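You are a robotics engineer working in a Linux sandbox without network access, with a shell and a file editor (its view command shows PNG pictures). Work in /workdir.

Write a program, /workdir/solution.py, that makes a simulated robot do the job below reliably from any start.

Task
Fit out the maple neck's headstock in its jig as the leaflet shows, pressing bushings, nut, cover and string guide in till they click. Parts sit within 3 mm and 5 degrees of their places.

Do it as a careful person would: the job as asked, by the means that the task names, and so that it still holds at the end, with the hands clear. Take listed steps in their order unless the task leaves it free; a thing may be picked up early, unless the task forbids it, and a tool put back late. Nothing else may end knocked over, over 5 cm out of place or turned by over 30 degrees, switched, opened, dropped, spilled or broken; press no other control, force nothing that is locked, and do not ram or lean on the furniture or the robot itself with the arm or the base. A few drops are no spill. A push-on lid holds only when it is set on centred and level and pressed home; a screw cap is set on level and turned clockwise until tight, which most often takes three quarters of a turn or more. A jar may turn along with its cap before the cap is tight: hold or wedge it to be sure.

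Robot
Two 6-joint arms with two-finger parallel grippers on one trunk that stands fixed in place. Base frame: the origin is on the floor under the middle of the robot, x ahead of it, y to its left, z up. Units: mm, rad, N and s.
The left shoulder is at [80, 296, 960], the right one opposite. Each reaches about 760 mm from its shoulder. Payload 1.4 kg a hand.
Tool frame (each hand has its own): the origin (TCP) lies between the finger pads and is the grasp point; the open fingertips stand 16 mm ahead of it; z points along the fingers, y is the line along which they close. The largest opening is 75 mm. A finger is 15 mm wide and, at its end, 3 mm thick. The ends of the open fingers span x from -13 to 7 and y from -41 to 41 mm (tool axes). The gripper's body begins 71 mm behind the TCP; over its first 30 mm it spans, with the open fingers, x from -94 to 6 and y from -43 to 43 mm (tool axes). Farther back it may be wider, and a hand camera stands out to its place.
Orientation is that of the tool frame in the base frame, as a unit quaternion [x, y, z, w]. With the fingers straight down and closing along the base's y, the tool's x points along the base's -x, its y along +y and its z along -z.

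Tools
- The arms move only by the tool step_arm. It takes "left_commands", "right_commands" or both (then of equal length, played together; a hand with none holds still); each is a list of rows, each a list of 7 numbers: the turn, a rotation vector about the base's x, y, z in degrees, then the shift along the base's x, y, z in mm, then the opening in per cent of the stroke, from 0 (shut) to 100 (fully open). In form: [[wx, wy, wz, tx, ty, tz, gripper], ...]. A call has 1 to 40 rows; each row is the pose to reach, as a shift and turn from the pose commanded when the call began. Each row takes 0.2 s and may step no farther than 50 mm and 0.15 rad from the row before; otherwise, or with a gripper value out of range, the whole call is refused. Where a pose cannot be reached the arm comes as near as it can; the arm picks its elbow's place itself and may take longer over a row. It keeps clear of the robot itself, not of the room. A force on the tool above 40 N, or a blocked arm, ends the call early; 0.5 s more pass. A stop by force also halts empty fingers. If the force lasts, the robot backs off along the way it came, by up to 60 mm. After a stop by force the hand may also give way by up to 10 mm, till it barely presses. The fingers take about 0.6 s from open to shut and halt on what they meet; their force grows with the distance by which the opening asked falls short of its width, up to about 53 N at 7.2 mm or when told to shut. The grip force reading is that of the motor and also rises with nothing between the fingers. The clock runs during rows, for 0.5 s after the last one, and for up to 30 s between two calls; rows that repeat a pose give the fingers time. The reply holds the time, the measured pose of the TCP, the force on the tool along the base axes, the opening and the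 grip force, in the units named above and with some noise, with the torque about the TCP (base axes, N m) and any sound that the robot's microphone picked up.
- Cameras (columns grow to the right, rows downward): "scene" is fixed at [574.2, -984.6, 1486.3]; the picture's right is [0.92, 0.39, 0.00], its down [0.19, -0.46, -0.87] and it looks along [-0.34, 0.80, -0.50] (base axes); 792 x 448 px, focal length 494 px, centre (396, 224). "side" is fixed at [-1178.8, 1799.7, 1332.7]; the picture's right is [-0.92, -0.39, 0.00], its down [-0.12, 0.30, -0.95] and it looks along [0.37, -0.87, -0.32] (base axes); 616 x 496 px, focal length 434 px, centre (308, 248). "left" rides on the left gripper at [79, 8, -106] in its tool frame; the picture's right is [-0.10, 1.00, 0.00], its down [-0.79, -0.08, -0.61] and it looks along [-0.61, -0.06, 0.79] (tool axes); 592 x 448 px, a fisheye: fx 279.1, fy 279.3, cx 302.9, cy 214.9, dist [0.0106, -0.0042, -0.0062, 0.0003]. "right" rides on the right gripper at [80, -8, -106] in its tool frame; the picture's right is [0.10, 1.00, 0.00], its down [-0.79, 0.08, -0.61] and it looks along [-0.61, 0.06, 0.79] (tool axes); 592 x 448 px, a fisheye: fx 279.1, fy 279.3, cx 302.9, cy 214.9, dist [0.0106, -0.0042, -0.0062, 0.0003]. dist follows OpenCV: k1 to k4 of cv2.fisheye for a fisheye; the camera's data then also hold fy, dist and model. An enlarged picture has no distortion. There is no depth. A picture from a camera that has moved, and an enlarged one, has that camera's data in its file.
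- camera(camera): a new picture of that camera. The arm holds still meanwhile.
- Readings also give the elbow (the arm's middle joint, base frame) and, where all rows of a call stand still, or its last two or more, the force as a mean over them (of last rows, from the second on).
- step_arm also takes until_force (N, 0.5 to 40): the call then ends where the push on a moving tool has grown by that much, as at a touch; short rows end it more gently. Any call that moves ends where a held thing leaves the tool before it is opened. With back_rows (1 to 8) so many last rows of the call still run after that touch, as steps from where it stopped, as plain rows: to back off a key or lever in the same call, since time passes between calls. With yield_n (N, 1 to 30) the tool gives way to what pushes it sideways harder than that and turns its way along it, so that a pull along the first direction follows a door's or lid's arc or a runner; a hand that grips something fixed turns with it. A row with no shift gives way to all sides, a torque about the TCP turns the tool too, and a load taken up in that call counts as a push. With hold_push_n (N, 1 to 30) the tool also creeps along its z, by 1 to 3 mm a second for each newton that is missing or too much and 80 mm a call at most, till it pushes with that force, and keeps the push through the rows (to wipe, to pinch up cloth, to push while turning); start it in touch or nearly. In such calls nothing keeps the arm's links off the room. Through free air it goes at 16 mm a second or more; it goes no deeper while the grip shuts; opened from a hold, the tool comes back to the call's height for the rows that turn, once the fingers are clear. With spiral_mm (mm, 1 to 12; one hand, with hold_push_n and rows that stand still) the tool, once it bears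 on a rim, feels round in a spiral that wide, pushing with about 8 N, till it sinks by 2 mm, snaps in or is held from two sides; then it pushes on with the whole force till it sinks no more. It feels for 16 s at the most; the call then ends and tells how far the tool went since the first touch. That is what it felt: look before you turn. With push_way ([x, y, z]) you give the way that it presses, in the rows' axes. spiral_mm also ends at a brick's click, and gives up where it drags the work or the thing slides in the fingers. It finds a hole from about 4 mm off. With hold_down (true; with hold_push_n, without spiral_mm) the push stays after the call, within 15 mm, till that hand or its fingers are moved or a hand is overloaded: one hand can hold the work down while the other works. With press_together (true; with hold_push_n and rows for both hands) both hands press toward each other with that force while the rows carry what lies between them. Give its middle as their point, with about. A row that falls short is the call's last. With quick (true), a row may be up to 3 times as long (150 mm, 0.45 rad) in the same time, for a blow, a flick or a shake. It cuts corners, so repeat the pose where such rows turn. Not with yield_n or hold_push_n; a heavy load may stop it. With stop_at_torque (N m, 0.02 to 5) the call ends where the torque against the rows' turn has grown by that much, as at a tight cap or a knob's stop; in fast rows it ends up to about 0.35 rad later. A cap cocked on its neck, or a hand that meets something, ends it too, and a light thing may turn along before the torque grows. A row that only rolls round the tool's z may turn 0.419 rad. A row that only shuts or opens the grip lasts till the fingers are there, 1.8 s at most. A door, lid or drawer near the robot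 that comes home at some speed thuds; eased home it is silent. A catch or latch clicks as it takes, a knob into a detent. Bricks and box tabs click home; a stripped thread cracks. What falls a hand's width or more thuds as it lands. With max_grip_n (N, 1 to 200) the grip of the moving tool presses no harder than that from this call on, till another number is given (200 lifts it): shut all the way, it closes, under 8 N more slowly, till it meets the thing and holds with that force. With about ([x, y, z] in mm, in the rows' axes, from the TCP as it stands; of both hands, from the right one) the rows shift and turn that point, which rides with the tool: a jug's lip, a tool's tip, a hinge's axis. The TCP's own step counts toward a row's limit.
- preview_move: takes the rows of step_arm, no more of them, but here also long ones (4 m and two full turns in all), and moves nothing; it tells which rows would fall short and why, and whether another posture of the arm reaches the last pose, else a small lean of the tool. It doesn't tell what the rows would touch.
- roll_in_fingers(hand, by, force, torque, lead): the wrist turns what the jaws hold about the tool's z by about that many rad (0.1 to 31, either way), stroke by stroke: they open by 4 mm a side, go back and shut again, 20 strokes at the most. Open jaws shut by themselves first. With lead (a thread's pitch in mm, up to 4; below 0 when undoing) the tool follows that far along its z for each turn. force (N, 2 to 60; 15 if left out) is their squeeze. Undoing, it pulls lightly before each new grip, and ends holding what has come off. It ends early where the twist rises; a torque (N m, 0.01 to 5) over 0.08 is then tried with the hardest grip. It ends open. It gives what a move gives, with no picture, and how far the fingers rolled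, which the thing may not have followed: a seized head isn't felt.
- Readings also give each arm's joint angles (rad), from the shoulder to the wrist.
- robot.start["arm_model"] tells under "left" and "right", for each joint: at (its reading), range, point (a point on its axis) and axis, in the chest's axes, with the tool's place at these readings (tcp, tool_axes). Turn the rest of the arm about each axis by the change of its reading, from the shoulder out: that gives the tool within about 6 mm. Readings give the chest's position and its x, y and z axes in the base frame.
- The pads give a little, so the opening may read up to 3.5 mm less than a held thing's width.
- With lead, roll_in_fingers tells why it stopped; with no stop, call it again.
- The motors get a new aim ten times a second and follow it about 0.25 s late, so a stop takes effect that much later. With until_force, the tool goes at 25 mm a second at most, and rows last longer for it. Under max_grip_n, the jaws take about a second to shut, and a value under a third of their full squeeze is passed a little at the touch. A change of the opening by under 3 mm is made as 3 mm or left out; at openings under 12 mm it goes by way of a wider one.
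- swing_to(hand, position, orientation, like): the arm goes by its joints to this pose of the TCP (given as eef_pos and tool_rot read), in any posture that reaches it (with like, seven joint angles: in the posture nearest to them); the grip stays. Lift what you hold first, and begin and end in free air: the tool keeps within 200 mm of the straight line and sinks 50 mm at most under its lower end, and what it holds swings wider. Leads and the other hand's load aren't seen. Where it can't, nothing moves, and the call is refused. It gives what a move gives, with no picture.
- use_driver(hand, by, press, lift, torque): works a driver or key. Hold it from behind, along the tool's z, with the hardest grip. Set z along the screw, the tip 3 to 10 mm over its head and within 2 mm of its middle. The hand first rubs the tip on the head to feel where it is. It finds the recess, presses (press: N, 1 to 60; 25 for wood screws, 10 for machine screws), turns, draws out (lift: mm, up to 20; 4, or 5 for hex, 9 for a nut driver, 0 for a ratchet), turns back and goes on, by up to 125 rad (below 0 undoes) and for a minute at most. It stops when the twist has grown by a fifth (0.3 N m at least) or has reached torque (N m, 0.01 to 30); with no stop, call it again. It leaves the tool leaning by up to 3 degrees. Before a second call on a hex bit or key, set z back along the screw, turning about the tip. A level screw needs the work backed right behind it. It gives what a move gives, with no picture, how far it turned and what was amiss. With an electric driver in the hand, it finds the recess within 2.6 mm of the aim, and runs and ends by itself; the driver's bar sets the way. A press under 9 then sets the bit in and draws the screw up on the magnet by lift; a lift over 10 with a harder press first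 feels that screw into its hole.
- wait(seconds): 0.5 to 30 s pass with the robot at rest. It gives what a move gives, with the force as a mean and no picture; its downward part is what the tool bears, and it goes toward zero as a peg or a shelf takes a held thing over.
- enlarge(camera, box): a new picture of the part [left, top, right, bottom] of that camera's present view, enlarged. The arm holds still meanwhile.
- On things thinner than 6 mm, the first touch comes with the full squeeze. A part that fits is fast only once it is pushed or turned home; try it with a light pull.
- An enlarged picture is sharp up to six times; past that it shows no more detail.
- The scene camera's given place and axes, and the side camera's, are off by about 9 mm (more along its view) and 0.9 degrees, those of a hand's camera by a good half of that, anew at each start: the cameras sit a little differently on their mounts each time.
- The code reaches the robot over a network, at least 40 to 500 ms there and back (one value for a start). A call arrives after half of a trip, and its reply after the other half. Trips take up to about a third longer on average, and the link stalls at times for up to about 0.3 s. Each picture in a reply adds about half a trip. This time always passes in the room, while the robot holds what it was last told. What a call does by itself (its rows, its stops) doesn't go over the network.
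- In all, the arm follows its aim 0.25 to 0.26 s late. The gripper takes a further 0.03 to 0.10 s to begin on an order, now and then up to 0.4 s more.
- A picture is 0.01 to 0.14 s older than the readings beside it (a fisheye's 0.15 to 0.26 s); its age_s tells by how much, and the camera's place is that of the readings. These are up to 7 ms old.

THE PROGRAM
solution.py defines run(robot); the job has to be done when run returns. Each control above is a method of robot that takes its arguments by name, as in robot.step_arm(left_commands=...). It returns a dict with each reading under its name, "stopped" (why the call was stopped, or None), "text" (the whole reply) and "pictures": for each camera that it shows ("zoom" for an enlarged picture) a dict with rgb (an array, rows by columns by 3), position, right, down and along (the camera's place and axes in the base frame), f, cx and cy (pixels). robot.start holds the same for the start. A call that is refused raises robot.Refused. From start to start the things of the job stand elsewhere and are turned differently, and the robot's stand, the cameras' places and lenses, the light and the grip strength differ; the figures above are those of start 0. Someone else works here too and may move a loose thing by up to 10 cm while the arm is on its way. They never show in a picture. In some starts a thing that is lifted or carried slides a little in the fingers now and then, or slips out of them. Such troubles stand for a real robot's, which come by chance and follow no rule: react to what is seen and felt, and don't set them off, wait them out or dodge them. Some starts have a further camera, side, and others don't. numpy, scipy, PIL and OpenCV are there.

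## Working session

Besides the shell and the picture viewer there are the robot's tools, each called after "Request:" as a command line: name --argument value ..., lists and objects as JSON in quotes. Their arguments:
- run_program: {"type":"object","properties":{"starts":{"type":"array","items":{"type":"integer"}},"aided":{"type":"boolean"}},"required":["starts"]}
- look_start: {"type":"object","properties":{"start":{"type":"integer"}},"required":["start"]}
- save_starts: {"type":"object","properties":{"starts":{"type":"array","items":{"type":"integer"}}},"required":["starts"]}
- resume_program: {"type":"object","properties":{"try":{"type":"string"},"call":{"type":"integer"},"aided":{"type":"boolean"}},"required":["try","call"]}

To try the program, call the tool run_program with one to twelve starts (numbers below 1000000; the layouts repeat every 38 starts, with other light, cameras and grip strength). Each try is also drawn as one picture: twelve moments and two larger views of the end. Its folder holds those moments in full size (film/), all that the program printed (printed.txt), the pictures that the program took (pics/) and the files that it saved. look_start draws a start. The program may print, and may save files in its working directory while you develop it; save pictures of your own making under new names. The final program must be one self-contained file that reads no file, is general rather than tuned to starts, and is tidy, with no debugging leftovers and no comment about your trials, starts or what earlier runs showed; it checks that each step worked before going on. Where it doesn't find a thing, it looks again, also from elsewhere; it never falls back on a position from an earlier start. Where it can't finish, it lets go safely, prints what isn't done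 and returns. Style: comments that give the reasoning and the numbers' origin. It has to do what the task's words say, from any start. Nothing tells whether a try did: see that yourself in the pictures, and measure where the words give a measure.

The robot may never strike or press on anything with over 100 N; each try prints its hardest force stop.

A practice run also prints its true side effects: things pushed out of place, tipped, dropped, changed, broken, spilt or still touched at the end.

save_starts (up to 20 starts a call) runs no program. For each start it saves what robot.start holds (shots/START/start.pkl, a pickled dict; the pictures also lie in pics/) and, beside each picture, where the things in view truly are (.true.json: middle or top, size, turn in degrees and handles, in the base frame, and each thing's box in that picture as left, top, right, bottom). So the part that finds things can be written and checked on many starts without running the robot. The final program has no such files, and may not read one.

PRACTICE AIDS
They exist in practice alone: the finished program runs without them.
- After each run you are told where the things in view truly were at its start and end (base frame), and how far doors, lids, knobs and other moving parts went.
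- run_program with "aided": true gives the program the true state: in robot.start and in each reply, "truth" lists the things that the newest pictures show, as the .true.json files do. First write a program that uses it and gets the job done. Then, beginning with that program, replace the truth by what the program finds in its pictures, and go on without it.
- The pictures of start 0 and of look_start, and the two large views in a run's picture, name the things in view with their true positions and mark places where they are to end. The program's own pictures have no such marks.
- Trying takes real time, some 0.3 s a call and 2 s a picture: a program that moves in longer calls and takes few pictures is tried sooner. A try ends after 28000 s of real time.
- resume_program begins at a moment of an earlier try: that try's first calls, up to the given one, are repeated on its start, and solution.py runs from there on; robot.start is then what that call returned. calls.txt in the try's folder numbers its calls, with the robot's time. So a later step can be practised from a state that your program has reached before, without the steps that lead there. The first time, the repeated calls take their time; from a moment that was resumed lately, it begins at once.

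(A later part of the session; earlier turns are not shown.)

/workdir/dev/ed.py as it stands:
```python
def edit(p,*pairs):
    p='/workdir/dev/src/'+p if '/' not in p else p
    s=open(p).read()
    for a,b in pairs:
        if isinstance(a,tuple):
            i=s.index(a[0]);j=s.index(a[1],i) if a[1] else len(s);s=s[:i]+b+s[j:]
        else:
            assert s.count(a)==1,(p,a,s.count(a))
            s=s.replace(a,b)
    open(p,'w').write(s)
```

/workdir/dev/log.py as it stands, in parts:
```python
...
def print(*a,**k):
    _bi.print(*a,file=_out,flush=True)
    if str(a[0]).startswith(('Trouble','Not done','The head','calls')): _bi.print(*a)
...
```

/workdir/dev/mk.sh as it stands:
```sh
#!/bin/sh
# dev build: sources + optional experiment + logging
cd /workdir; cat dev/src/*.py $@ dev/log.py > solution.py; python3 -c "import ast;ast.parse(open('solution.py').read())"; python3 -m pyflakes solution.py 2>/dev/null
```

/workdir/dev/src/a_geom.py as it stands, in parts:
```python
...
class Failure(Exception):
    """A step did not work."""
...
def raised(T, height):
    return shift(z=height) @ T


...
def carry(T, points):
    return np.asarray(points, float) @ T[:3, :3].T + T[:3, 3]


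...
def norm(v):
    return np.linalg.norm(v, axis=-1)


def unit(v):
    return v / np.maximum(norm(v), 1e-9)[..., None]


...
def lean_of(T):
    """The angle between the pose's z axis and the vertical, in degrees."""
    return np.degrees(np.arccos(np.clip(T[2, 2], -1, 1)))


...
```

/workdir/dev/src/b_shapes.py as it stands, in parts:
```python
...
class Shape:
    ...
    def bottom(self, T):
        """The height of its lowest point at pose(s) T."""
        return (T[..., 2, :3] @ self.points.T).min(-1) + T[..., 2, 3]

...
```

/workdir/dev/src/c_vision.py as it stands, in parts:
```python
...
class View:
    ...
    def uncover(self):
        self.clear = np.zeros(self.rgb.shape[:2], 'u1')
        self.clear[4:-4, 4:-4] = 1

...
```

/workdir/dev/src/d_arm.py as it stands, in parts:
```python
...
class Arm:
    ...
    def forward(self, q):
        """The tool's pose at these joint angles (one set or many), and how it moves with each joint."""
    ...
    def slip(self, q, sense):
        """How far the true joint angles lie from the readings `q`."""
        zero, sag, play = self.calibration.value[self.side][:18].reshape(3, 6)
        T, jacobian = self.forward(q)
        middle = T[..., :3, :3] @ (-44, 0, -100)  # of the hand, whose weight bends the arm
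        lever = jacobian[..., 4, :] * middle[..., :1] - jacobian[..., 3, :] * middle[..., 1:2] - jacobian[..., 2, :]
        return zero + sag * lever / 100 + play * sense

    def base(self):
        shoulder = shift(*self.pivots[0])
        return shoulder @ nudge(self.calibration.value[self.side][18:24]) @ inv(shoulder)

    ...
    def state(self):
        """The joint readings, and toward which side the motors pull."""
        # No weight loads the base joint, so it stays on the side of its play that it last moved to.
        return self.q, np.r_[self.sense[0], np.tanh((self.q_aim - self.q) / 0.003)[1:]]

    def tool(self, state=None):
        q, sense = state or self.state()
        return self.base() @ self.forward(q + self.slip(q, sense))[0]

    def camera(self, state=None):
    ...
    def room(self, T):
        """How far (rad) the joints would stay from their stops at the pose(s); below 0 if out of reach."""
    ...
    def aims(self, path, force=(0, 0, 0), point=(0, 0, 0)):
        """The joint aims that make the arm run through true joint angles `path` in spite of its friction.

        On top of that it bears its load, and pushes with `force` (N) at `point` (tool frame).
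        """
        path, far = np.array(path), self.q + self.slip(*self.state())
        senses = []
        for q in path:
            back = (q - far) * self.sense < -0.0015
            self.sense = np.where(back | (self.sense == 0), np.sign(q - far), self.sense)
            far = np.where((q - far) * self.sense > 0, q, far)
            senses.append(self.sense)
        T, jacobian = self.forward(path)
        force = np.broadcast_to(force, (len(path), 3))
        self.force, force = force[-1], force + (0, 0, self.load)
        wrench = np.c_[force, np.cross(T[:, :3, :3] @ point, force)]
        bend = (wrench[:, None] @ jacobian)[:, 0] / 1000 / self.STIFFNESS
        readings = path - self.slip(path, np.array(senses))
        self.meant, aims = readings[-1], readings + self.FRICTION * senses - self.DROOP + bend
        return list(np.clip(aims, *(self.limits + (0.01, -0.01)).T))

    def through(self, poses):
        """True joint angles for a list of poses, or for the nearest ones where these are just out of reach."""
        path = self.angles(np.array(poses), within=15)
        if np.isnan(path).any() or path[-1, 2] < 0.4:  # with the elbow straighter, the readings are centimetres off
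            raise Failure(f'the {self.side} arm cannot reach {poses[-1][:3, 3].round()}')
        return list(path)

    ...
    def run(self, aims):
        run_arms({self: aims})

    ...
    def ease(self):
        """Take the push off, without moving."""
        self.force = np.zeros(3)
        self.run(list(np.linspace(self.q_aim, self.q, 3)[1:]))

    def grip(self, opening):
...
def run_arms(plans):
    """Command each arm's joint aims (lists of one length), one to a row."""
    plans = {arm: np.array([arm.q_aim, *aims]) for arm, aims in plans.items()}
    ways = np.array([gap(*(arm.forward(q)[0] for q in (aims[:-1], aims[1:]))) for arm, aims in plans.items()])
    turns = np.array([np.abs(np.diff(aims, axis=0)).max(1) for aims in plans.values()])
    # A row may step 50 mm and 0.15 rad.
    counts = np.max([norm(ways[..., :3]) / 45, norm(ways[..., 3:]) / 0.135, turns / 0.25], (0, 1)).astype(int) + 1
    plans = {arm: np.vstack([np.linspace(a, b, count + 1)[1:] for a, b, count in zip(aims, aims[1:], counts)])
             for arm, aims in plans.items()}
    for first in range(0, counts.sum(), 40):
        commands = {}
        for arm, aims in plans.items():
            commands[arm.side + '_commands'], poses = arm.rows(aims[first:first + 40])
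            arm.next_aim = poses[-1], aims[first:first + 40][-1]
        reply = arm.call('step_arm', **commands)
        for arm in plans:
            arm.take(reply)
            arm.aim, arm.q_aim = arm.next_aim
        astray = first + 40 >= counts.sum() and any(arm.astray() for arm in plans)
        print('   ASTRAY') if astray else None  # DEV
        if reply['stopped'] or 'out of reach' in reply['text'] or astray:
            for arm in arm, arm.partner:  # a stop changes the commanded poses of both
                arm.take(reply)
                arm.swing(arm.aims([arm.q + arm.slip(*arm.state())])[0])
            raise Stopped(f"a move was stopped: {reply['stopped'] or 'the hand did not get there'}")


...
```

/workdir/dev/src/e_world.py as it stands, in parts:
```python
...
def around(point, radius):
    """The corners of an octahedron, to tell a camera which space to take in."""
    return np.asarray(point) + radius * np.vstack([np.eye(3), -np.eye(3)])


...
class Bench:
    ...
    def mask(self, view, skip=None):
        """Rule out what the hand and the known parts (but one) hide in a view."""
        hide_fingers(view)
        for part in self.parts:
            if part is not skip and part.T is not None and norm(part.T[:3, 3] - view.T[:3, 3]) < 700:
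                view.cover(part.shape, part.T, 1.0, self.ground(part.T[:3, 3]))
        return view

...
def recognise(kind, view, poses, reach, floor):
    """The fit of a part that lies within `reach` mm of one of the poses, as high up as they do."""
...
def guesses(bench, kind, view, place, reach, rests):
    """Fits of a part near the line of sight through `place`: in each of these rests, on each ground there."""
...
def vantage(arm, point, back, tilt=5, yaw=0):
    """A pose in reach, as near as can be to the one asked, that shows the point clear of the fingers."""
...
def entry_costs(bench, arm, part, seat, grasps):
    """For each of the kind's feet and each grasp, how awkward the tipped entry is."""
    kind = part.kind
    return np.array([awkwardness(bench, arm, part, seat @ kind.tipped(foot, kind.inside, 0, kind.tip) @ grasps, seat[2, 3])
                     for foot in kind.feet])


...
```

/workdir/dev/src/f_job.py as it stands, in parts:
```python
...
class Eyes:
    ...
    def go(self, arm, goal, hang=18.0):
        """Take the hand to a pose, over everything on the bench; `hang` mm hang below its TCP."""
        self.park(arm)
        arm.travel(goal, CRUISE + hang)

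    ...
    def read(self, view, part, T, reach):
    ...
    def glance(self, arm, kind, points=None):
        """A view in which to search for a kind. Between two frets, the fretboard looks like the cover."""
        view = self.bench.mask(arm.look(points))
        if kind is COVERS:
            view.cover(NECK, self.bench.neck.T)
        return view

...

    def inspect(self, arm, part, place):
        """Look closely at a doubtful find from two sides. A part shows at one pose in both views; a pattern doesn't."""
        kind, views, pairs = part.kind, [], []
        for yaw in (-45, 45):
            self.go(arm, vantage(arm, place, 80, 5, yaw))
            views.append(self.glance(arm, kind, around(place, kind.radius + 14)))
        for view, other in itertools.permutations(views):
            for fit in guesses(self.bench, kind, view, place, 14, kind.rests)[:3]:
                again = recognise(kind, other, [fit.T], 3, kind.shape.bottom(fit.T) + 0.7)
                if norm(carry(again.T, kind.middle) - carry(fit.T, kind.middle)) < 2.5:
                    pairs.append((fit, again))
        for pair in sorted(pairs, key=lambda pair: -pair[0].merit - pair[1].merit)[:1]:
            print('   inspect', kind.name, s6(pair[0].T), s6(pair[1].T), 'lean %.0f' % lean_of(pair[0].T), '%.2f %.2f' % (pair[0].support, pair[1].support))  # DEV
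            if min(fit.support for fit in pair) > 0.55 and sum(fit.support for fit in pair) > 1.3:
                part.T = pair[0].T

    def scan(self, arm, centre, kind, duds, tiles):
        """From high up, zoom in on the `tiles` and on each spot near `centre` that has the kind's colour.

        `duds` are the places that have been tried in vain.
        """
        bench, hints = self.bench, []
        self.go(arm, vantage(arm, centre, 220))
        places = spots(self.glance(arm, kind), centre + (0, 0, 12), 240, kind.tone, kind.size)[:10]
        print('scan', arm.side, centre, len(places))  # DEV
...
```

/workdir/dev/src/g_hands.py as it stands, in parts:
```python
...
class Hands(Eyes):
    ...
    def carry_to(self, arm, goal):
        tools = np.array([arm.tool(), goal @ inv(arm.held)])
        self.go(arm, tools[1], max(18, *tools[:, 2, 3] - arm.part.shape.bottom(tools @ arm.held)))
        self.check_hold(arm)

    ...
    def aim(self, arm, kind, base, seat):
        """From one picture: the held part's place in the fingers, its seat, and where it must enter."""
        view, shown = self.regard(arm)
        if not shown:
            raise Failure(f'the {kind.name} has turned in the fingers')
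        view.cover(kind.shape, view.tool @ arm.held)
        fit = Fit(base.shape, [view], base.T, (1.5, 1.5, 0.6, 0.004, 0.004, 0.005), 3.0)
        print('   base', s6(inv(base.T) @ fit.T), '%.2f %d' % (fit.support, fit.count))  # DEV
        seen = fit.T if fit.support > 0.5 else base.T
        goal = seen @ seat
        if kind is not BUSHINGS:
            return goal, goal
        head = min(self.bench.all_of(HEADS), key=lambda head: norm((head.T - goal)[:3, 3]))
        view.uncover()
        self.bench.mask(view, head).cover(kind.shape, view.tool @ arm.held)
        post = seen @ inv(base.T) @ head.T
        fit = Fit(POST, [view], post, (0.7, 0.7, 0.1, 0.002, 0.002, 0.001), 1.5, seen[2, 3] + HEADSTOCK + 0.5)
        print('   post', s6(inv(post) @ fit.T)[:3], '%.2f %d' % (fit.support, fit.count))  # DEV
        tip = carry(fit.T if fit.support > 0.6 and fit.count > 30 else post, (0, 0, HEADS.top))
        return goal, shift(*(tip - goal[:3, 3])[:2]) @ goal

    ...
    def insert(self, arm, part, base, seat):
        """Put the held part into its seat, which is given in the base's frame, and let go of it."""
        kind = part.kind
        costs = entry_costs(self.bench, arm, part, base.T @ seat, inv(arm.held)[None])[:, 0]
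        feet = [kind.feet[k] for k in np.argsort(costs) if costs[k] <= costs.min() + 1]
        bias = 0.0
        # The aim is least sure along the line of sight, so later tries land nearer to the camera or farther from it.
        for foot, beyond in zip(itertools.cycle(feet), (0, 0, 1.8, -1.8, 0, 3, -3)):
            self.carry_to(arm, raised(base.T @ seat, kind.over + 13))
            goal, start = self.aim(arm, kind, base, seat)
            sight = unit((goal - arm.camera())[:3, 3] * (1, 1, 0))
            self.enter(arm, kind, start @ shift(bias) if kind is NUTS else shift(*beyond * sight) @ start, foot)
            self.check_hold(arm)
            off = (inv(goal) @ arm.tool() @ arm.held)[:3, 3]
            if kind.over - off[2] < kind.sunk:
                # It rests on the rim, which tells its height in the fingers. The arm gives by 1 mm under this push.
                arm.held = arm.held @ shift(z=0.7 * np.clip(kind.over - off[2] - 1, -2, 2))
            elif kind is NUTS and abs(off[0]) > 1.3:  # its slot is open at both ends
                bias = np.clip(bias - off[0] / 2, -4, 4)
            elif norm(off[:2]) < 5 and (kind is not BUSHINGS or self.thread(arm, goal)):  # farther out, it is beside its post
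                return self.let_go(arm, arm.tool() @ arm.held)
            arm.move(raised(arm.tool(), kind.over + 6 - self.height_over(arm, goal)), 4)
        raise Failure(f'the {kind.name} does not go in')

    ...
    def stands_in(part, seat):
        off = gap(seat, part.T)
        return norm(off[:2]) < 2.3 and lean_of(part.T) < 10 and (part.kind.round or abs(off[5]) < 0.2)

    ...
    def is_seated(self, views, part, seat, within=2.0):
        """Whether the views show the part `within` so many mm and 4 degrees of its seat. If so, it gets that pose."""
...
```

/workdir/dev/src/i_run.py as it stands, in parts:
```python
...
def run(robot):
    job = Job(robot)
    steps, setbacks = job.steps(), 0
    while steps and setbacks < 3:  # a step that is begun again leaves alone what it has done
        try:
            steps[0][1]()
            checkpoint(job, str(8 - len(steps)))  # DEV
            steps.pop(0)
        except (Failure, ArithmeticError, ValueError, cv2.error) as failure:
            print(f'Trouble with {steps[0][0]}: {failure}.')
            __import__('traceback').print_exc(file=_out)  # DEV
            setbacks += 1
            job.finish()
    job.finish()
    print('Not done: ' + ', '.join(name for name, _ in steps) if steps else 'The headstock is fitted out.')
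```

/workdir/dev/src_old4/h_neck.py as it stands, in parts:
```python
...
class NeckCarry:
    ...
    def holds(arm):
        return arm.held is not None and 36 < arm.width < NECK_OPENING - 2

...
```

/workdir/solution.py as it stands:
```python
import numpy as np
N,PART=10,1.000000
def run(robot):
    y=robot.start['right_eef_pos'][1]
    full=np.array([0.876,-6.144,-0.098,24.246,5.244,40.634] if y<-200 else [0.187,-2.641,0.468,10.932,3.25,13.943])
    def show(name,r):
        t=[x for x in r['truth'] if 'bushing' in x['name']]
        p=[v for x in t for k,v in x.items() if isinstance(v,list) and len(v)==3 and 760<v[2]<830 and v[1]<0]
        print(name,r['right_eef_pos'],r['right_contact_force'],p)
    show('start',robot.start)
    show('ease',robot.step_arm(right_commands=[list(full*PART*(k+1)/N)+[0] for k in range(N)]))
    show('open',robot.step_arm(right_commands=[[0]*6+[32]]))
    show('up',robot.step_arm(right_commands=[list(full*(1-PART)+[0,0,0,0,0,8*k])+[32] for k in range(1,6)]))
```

```bash
cd /workdir && cp -r dev/src dev/src_old10 && grep -n "ease()\|slip(\*" dev/src/*.py && cat > /tmp/e.py <<'E'
exec(open('/workdir/dev/ed.py').read())
edit('d_arm.py',
('''        """Take the push off, without moving."""
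        self.force = np.zeros(3)
        self.run(list(np.linspace(self.q_aim, self.q, 3)[1:]))
''','''        """Take the push off, down to what the joints' friction holds. Done fast, that would drag the hand up."""
        self.force = np.zeros(3)
        rest = np.clip(self.q_aim - self.q, -0.4 * self.FRICTION, 0.4 * self.FRICTION)
        self.run(list(np.linspace(self.q_aim, self.q + rest, 11)[1:]))
'''),
('''    def tool(self, state=None):
        q, sense = state or self.state()
        return self.base() @ self.forward(q + self.slip(q, sense))[0]
''','''    def joints(self, state=None):
        q, sense = state or self.state()
        return q + self.slip(q, sense)

    def tool(self, state=None):
        return self.base() @ self.forward(self.joints(state))[0]
'''),
("np.array(path), self.q + self.slip(*self.state())","np.array(path), self.joints()"),
("arm.aims([arm.q + arm.slip(*arm.state())])","arm.aims([arm.joints()])"),
('''        if np.isnan(path).any() or path[-1, 2] < 0.4:  # with the elbow straighter, the readings are centimetres off
''','''        # With the elbow under 0.4 rad the readings are centimetres off. An arm that has got there may still withdraw.
        if np.isnan(path).any() or path[-1, 2] < min(0.4, self.joints()[2] - 0.06):
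'''))
edit('g_hands.py',
(("        kind = part.kind\n        costs = entry_costs","            sight = unit("),
'''        kind, bias = part.kind, 0.0
        # The aim is least sure along the line of sight, so later tries land nearer to the camera or farther from it.
        for count, beyond in enumerate((0, 0, 1.8, -1.8, 0, 3, -3)):
            self.carry_to(arm, raised(base.T @ seat, kind.over + 13))
            goal, start = self.aim(arm, kind, base, seat)
            if arm.room(raised(goal, kind.over) @ inv(arm.held)) < -0.05:
                raise Failure(f'the {kind.name} sits too far askew in the fingers')
            costs = entry_costs(self.bench, arm, part, goal, inv(arm.held)[None])[:, 0]
            feet = [kind.feet[k] for k in np.argsort(costs) if costs[k] <= costs.min() + 1]
            foot = feet[count % len(feet)]
'''),
('''            view.uncover()
            votes.append(self.read(self.bench.mask(view, part), part, raised(seat, 2), 8) and self.stands_in(part, seat))
''','''            votes.append(self.is_seated([view], part, raised(seat, 1.5))
                         or self.read(view, part, raised(seat, 2), 8) and self.stands_in(part, seat))
'''))
edit('f_job.py',
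(('    def inspect(self','    def scan(self'),'''    def inspect(self, arm, part, place):
        """Look closely at a doubtful find from several sides. A part shows at one pose in two views; a pattern doesn't."""
        kind, fits, pairs = part.kind, {}, []
        for yaw in (-45, 45, 0, -90):
            self.go(arm, vantage(arm, place, 80, 5, yaw))
            view = self.glance(arm, kind, around(place, kind.radius + 14))
            fits[view] = guesses(self.bench, kind, view, place, 14, kind.rests)[:3]
            for one, other in (both for both in itertools.permutations(fits, 2) if view in both):
                for fit in fits[one]:
                    again = recognise(kind, other, [fit.T], 3, kind.shape.bottom(fit.T) + 0.7)
                    if norm(carry(again.T, kind.middle) - carry(fit.T, kind.middle)) < 2.5:
                        pairs.append((fit, again))
            for fit, again in sorted(pairs, key=lambda pair: -pair[0].merit - pair[1].merit)[:1]:
                print('   inspect', kind.name, s6(fit.T), s6(again.T), 'lean %.0f' % lean_of(fit.T), '%.2f %.2f' % (fit.support, again.support))  # DEV
                if min(fit.support, again.support) > 0.55 and fit.support + again.support > 1.3:
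                    part.T = fit.T
                    return
            # Polished metal hides by mirroring the bench, so one good view is worth more than two looks.
            if len(fits) > 1 and all(fit.support < 0.65 for some in fits.values() for fit in some):
                return

'''))
edit('i_run.py',("setbacks < 3:","setbacks < 5:"))
E
python3 /tmp/e.py && cat dev/src/h_neck.py
```

```text
dev/src/d_arm.py:210:        path, far = np.array(path), self.q + self.slip(*self.state())
dev/src/d_arm.py:369:                arm.swing(arm.aims([arm.q + arm.slip(*arm.state())])[0])
dev/src/g_hands.py:85:        arm.ease()
dev/src/h_neck.py:186:        arm.ease()

# --------------------------------------------------------------------------- carrying the neck

POSTS = POCKET + HEADS.top - NECK_SEAT  # how far above its seat the neck meets the posts
CRADLE_END = 568.0  # along the neck: on this edge of the cradle it turns while its head is up


class NeckCarry:
    """Both hands take the neck to the jig and lay its heel in the cradle. Then the right one lowers the headstock.

    A far jig is reached only with the fingers leaning outward. The neck creeps in any grip that is
    not flat on its sides, so it is gripped upright and rolled along with the hands.
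    """

    WEIGHT = 5.0  # N, from how far the arms sink under it
    HIGH = POSTS + 28  # two arms that hold one thing keep their height only to some 10 mm

    def __init__(self, eyes):
        self.eyes, self.bench, self.arms = eyes, eyes.bench, eyes.arms
        self.right, self.left = self.arms
        self.start, self.seat = self.bench.neck.T, raised(self.bench.jig.T, NECK_SEAT)
        self.seat[:2, 3] = np.mean([carry(head.T, (0, 0, 30)) for head in self.bench.all_of(HEADS)], 0)[:2]
        self.openings = {self.right: 62, self.left: 73}  # the neck is 44 and 55 mm wide at the hands
        plans = {}
        for self.roll in range(0, 19, 2):
            plans[self.roll] = self.choose(self.right, (135, 128, 160), 90), self.choose(self.left, (480, 440, 400), -90)
        self.roll = min(plans, key=lambda roll: (roll / 8) ** 2 + sum(cost for cost, _ in plans[roll]))
        self.grips = {arm: grip for arm, (_, grip) in zip(self.arms, plans[self.roll])}
        for arm, grip in self.grips.items():  # DEV
            print('neck grip', arm.side, 'roll', self.roll, 'y %.0f tilt %.0f room %.2f' % (grip[1, 3], lean_of(grip @ spin(y=180)), arm.room(self.over(POSTS) @ grip)))  # DEV
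        self.bias = {arm: np.zeros(3) for arm in self.arms}  # what each hand's aim has been found to need

    def over(self, head, heel=0.0, back=0.0, aside=0.0, roll=0.0):
        """The rolled neck's pose with its headstock's middle and its heel's low edge so high over their seats.

        It is drawn `back` mm toward its head, and the heel lies `aside` mm outward.
        """
        roll = max(roll, self.roll)
        pitch, yaw = np.degrees([heel + 29 * np.sin(np.radians(roll)) - head, -aside]) / CRADLE_END
        return self.seat @ shift(0, -back, head + 3) @ spin(pitch, 0, yaw) @ spin(y=-roll) @ shift(z=-3)

    def choose(self, arm, places, yaw):
        """The best grip (tool pose in the neck's frame) at one of the places along the neck, and its cost."""
        grid = np.array(list(itertools.product(places, range(-10, 41, 5))))  # farther tilted, the camera would meet the posts
        grips = np.array([shift(y=y) @ pinch(18, 6, tilt, yaw) for y, tilt in grid])
        stations = self.start, self.over(self.HIGH, 30, 10, 9), self.over(self.HIGH), self.over(self.roll / 2)
        tools = np.array([T @ grips for T in stations])
        points = hand_points(self.openings[arm]) @ np.swapaxes(tools[..., :3, :3], -1, -2) + tools[..., None, :3, 3]
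        clear = self.bench.clearance(points, self.bench.neck).min((0, 2))
        cost = (3 * np.maximum(0, 1 - arm.room(tools).min(0) / 0.2) ** 2 + 3 * np.maximum(0, 1 - clear) ** 2
                + (((grid - (places[0], 0)) / (150, 50)) ** 2).sum(1))
        return cost.min(), grips[cost.argmin()]

    def holders(self):
        return [arm for arm in self.arms if arm.held is not None]

    def rehearse(self):
        """Where the posts seem to the right arm when it is bent as it will be with the neck, which will hide them."""
        arm = self.right
        arm.opening = self.openings[arm]
        self.eyes.go(arm, turned(self.over(POSTS + 18) @ self.grips[arm], arm.pivots[0], [-9])[0])
        tips = self.over(POSTS)[:3, 3]
        return carry(inv(self.eyes.lined_up(arm, self.bench.jig, (0, 0, PLATE), 75).error), tips) - tips

    def see(self, arm, T, spread):
        view = hide_fingers(arm.look(around(carry(arm.tool(), (25, 0, 0)), 90)))
        place = view.tool[:3, 3]
        fit = Fit(NECK, [view], T, spread, 3.0, frame=shift(*place))
        for pitch in (0, 4, -4, 8, -8, 12, -12):  # it may have slid, or swung down at its other end
            if fit.support < 0.7:
                guess = shift(*place) @ spin(x=pitch) @ shift(*-place) @ T
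                fit = max(fit, locate(NECK, view, guess, place, 12, 3, (0, -5, -10)), key=lambda other: other.support)
        print('   neck', arm.side, s6(shift(*-view.tool[:3, 3]) @ fit.T @ inv(T) @ shift(*view.tool[:3, 3])), '%.2f %d' % (fit.support, fit.count), 'w %.1f' % arm.width)  # DEV
        if fit.support < 0.55:
            raise Failure(f'the neck is not at the {arm.side} hand')
        return fit.T

    def regard(self, arm):
        """See how the neck sits in a hand. Gives its pose."""
        T = self.see(arm, arm.tool() @ arm.held, (2, 2, 2, 0.04, 0.04, 0.02))
        arm.held = inv(arm.tool()) @ T
        print('      at', s6(inv(self.seat) @ T), 'elbow %.2f' % arm.q[2])  # DEV
        return T

    def handy(self, arm, T):
        """The neck's pose T, rolled as far as the arm needs to reach its grip. On the bench there is no room to roll."""
        poses = np.array([T @ shift(z=18) @ spin(y=-roll) @ shift(z=-18) for roll in range(19 if T[2, 3] > BENCH + 15 else 1)])
        return poses[np.minimum(arm.room(shift(z=40) @ poses @ self.grips[arm]), 0.1).argmax()]

    def take(self, T, arms):
        """Grip the neck, which lies at T, with those of the arms that don't hold it yet."""
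        free, seen = [arm for arm in arms if arm.held is None], {}
        self.eyes.busy = list(arms)
        for arm in free:
            arm.opening = self.openings[arm]
            arm.travel(raised(self.handy(arm, T) @ self.grips[arm], 40), max(CRUISE + 30, T[2, 3] + 60))
        for arm in free:
            seen[arm] = self.handy(arm, self.see(arm, T, (2, 2, 1, 0.005, 0.005, 0.01)))
            arm.land(seen[arm] @ self.grips[arm], (0, 0, 0), (1.5, 1.5))
        for arm in free:
            arm.opening, arm.held = 0, inv(arm.tool()) @ seen[arm]
        run_arms({arm: [arm.q_aim] for arm in arms})
        for arm in arms:
            self.regard(arm)
            arm.load = self.WEIGHT / 2

    def goal(self, arm, T):
        """The hand's pose that has the neck at T. The grip keeps its planned turn, so that no errors add up."""
        tool = T @ self.grips[arm]
        tool[:3, 3] = (T @ inv(arm.held))[:3, 3] + self.bias[arm]
        return tool

    def bring(self, way, step):
        """Carry the neck through a list of poses."""
        plans = {arm: [arm.tool()] for arm in self.holders()}
        for T in way:
            count = max(len(between(poses[-1], self.goal(arm, T), step)) for arm, poses in plans.items())
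            for arm, poses in plans.items():
                poses += between(poses[-1], self.goal(arm, T), count=count)
        run_arms({arm: arm.aims(arm.through(poses[1:] + poses[-1:] * 2)) for arm, poses in plans.items()})
        if any(arm.width < 30 for arm in plans):
            raise Failure('a hand has lost the neck')

    def set_heel(self):
        """Lay the heel between the cradle's cheeks, which stand 12 mm high and leave it 2.7 mm on each side.

        Rolled by 8 degrees or more, its near edge dips in from well outside, and it slides home against the near cheek.
        """
        left, end = self.left, (-29, CRADLE_END, 0)
        for aside in (9, 14, 6, 18):
            left.load = self.WEIGHT / 2
            self.bring([self.over(self.HIGH, 26, 10, aside, 8)] * 2 + [self.over(self.HIGH, 8, 10, aside, 8)], 8)
            print('   heel', carry(inv(self.seat) @ self.regard(left), end) - end)  # DEV
            left.load = 0
            self.bring([self.over(self.HIGH, 0, 10, aside, 8), self.over(self.HIGH, -3, 10, -9, 8), self.over(self.HIGH, -3, 10, -5)], 3)
            off = carry(inv(self.seat) @ self.regard(left), end) - end
            print('   heel down', off)  # DEV
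            if off[2] < 5 and off[0] < 4:
                return
        raise Failure('the heel does not go into the cradle')

    def hover(self, offset, height):
        """Come down to `height` over the seat, again and again, till the holes are within about 1 mm of the posts.

        The hand comes from the side each time, so that the base joint takes up its play the same way.
        """
        arm = self.right
        for count in range(1, 13):
            self.bring([self.over(height + up, 0, back, -6) for up, back in ((11, 0), (11, 14), (11, 14), (11, 0), (0, 0))], 4)
            miss = (self.over(height) - self.regard(arm))[:3, 3] + offset
            print('   miss', height, miss, self.bias[arm])  # DEV
            if max(norm(miss[:2]) / 1.1, -miss[2] / 3.5) < 0.9 + 0.1 * count:
                return
            # The neck turns about its heel, so the holes move 1.3 times as far as the hand. Heights scatter most.
            self.bias[arm] = np.clip(self.bias[arm] + miss / (1.3, 1, 2) / min(0.7 + 0.5 * count, 3), -14, 14)

    def lower_head(self, offset):
        """Lower the headstock over the posts, which the holes clear by 2.2 mm, and then over their collars."""
        arm, rows = self.right, 21 * np.sin(np.radians(self.roll))  # the near holes lie so much lower, the far ones higher
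        offset = offset + (0, 0, 1.5)  # the links bend under the load, unread
        self.bias[arm] = offset + (0, 3, 0)  # the heel drags in the cradle

        def height():
            return (self.regard(arm) - self.seat)[2, 3] - offset[2]

        for aside in [np.zeros(3)] * 2 + list(ring(0, 0, 0, 2.5, 7)[[0, 3, 6, 2, 5, 1, 4]]):
            if height() < POSTS - rows - 5:
                break
            arm.load = 0.65 * self.WEIGHT
            self.bring([self.over(POSTS + rows + 14, 0, 0, -6)], 4)
            self.hover(offset + aside, POSTS + rows + 5)
            self.bring([self.over(POSTS - rows - 5, 0, 0, -6)], 3)
            arm.load = 0.35 * self.WEIGHT
            self.bring([self.over(POSTS - rows - 9, 0, 0, -6)], 3)
        else:
            raise Failure('the posts do not enter the holes')
        arm.load, self.bias[arm] = 0, offset
        rest = self.over(1.5 * rows, 0, 0, -6)  # its near edge rests on the machine heads
        self.bring([rest], 3)
        # The collars are 7 mm high and leave under 1 mm of play. Strokes to and fro pass the place where the neck drops.
        for way in ring(0, 0, 0, 1, 7)[[0, 3, 6, 2, 5, 1, 4] * 2]:
            print('   down', 1.5 * rows)  # DEV
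            if height() < 1.5 * rows + 1.2:
                break
            arm.push(shift(*2 * way) @ self.goal(arm, rest), 3 * way + DOWN, (0, 0, 0), 6)
        arm.ease()

    def release(self, arms):
        """Open slowly, so that a rolled neck settles flat in the fingers, and rise."""
        for part in (0, 0.15, 0.3, 1):
            for arm in arms:
                arm.opening, arm.load, arm.held = self.openings[arm] - 16 * (1 - part), 0, None
            run_arms({arm: [arm.q_aim] * 2 for arm in arms})
        for arm in arms:
            arm.move(raised(arm.tool(), 50), 10)

    def carry_across(self):
        self.take(self.start, self.arms)
        self.bring([raised(self.start, 15)], 5)
        self.bring([raised(self.start, NECK_SEAT + self.HIGH)] * 2, 15)
        for arm in self.arms:
            self.regard(arm)
        self.bring([self.over(self.HIGH, 30, 10)], 20)
        self.bias[self.right][2] = 0.6 * (self.over(self.HIGH) - self.regard(self.right))[2, 3]
        self.set_heel()
        self.release([self.left])
        self.eyes.park(self.right)

    def measure(self):
        """See how the neck lies on the jig, free of the hands."""
        arm, middle = self.right, carry(self.seat, (0, 20, HEADSTOCK))
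        self.eyes.go(arm, vantage(arm, middle, 85, 10))
        view = self.bench.mask(arm.look(around(middle, 80)))
        fit = locate(NECK, view, self.seat, middle, 20, 3, range(0, 36, 7))
        if fit.support < 0.6:
            raise Failure('the neck is not on the jig')
        flat = shift(*fit.T[:3, 3]) @ spin(z=yaw_of(fit.T))
        level = Fit(NECK, [view], flat, (3, 3, 3, 0.005, 0.005, 0.01), 2.0)  # it tells the height better
        print('neck', s6(inv(self.seat) @ fit.T), s6(inv(self.seat) @ level.T), '%.2f %.2f %d' % (fit.support, level.support, fit.count))  # DEV
        self.bench.neck = Thing(NECK, (level if level.support > fit.support - 0.05 else fit).T)
        return self.bench.neck.T, view

    def see_posts(self, neck, view):
        """See that a post stands in each hole, and where."""
        view.uncover()
        hide_fingers(view)
        for head in self.bench.all_of(HEADS):
            post = neck @ shift(z=-NECK_SEAT) @ head.seat
            fit = Fit(POST, [view], post, (1.5, 1.5, 0.3, 0.002, 0.002, 0.002), 2.0, neck[2, 3] + HEADSTOCK + 0.5)
            print('post', s6(inv(post) @ fit.T), '%.2f %d' % (fit.support, fit.count))  # DEV
            if fit.support < 0.5:
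                raise Failure('a post does not stand in its hole')
            head.T = fit.T

    def run(self):
        offset = self.rehearse()
        self.carry_across()
        for _ in range(4):
            try:
                self.lower_head(offset)
            except Failure:
                print('MISHAP in lower_head')  # DEV
                if self.right.width > 30:  # one that has slipped out is simply taken up again
                    raise
            self.release([self.right])
            T, view = self.measure()
            if abs(T[2, 3] - self.seat[2, 3]) < 2.8 and lean_of(inv(self.seat) @ T) < 0.9:
                return self.see_posts(T, view)
            self.take(T, [self.right])
        raise Failure('the neck does not come to lie flat')

    def retreat(self):
        """After a mishap: lay the neck back where it was taken."""
        for arm in self.holders():
            if arm.width < 30:
                self.release([arm])
        T = self.regard(self.holders()[0]) if self.holders() else self.bench.neck.T
        if abs(T[2, 3] - BENCH) > 3 or lean_of(T) > 1:
            self.take(T, self.arms)
            top = self.seat[2, 3] + self.HIGH
            self.bias = {arm: np.zeros(3) for arm in self.arms}
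            if T[0, 3] > self.seat[0, 3] - 100:
                self.bring([raised(self.regard(self.right), 20), self.over(self.HIGH, 30, 10)], 4)
            else:
                self.bring([raised(T, 20)], 4)
            self.bring([raised(self.start, top - BENCH)] * 2 + [raised(self.start, 12)], 15)
            for arm in self.arms:
                arm.load = 0
            self.bring([self.start], 3)
        if self.holders():
            self.release(self.holders())
```

```bash
cd /workdir && sh dev/mk.sh && python3 -c "
import runpy;g=runpy.run_path('solution.py');print('ok')" && python3 -m pyflakes solution.py 2>/dev/null | head
```

```text
(no output)
```

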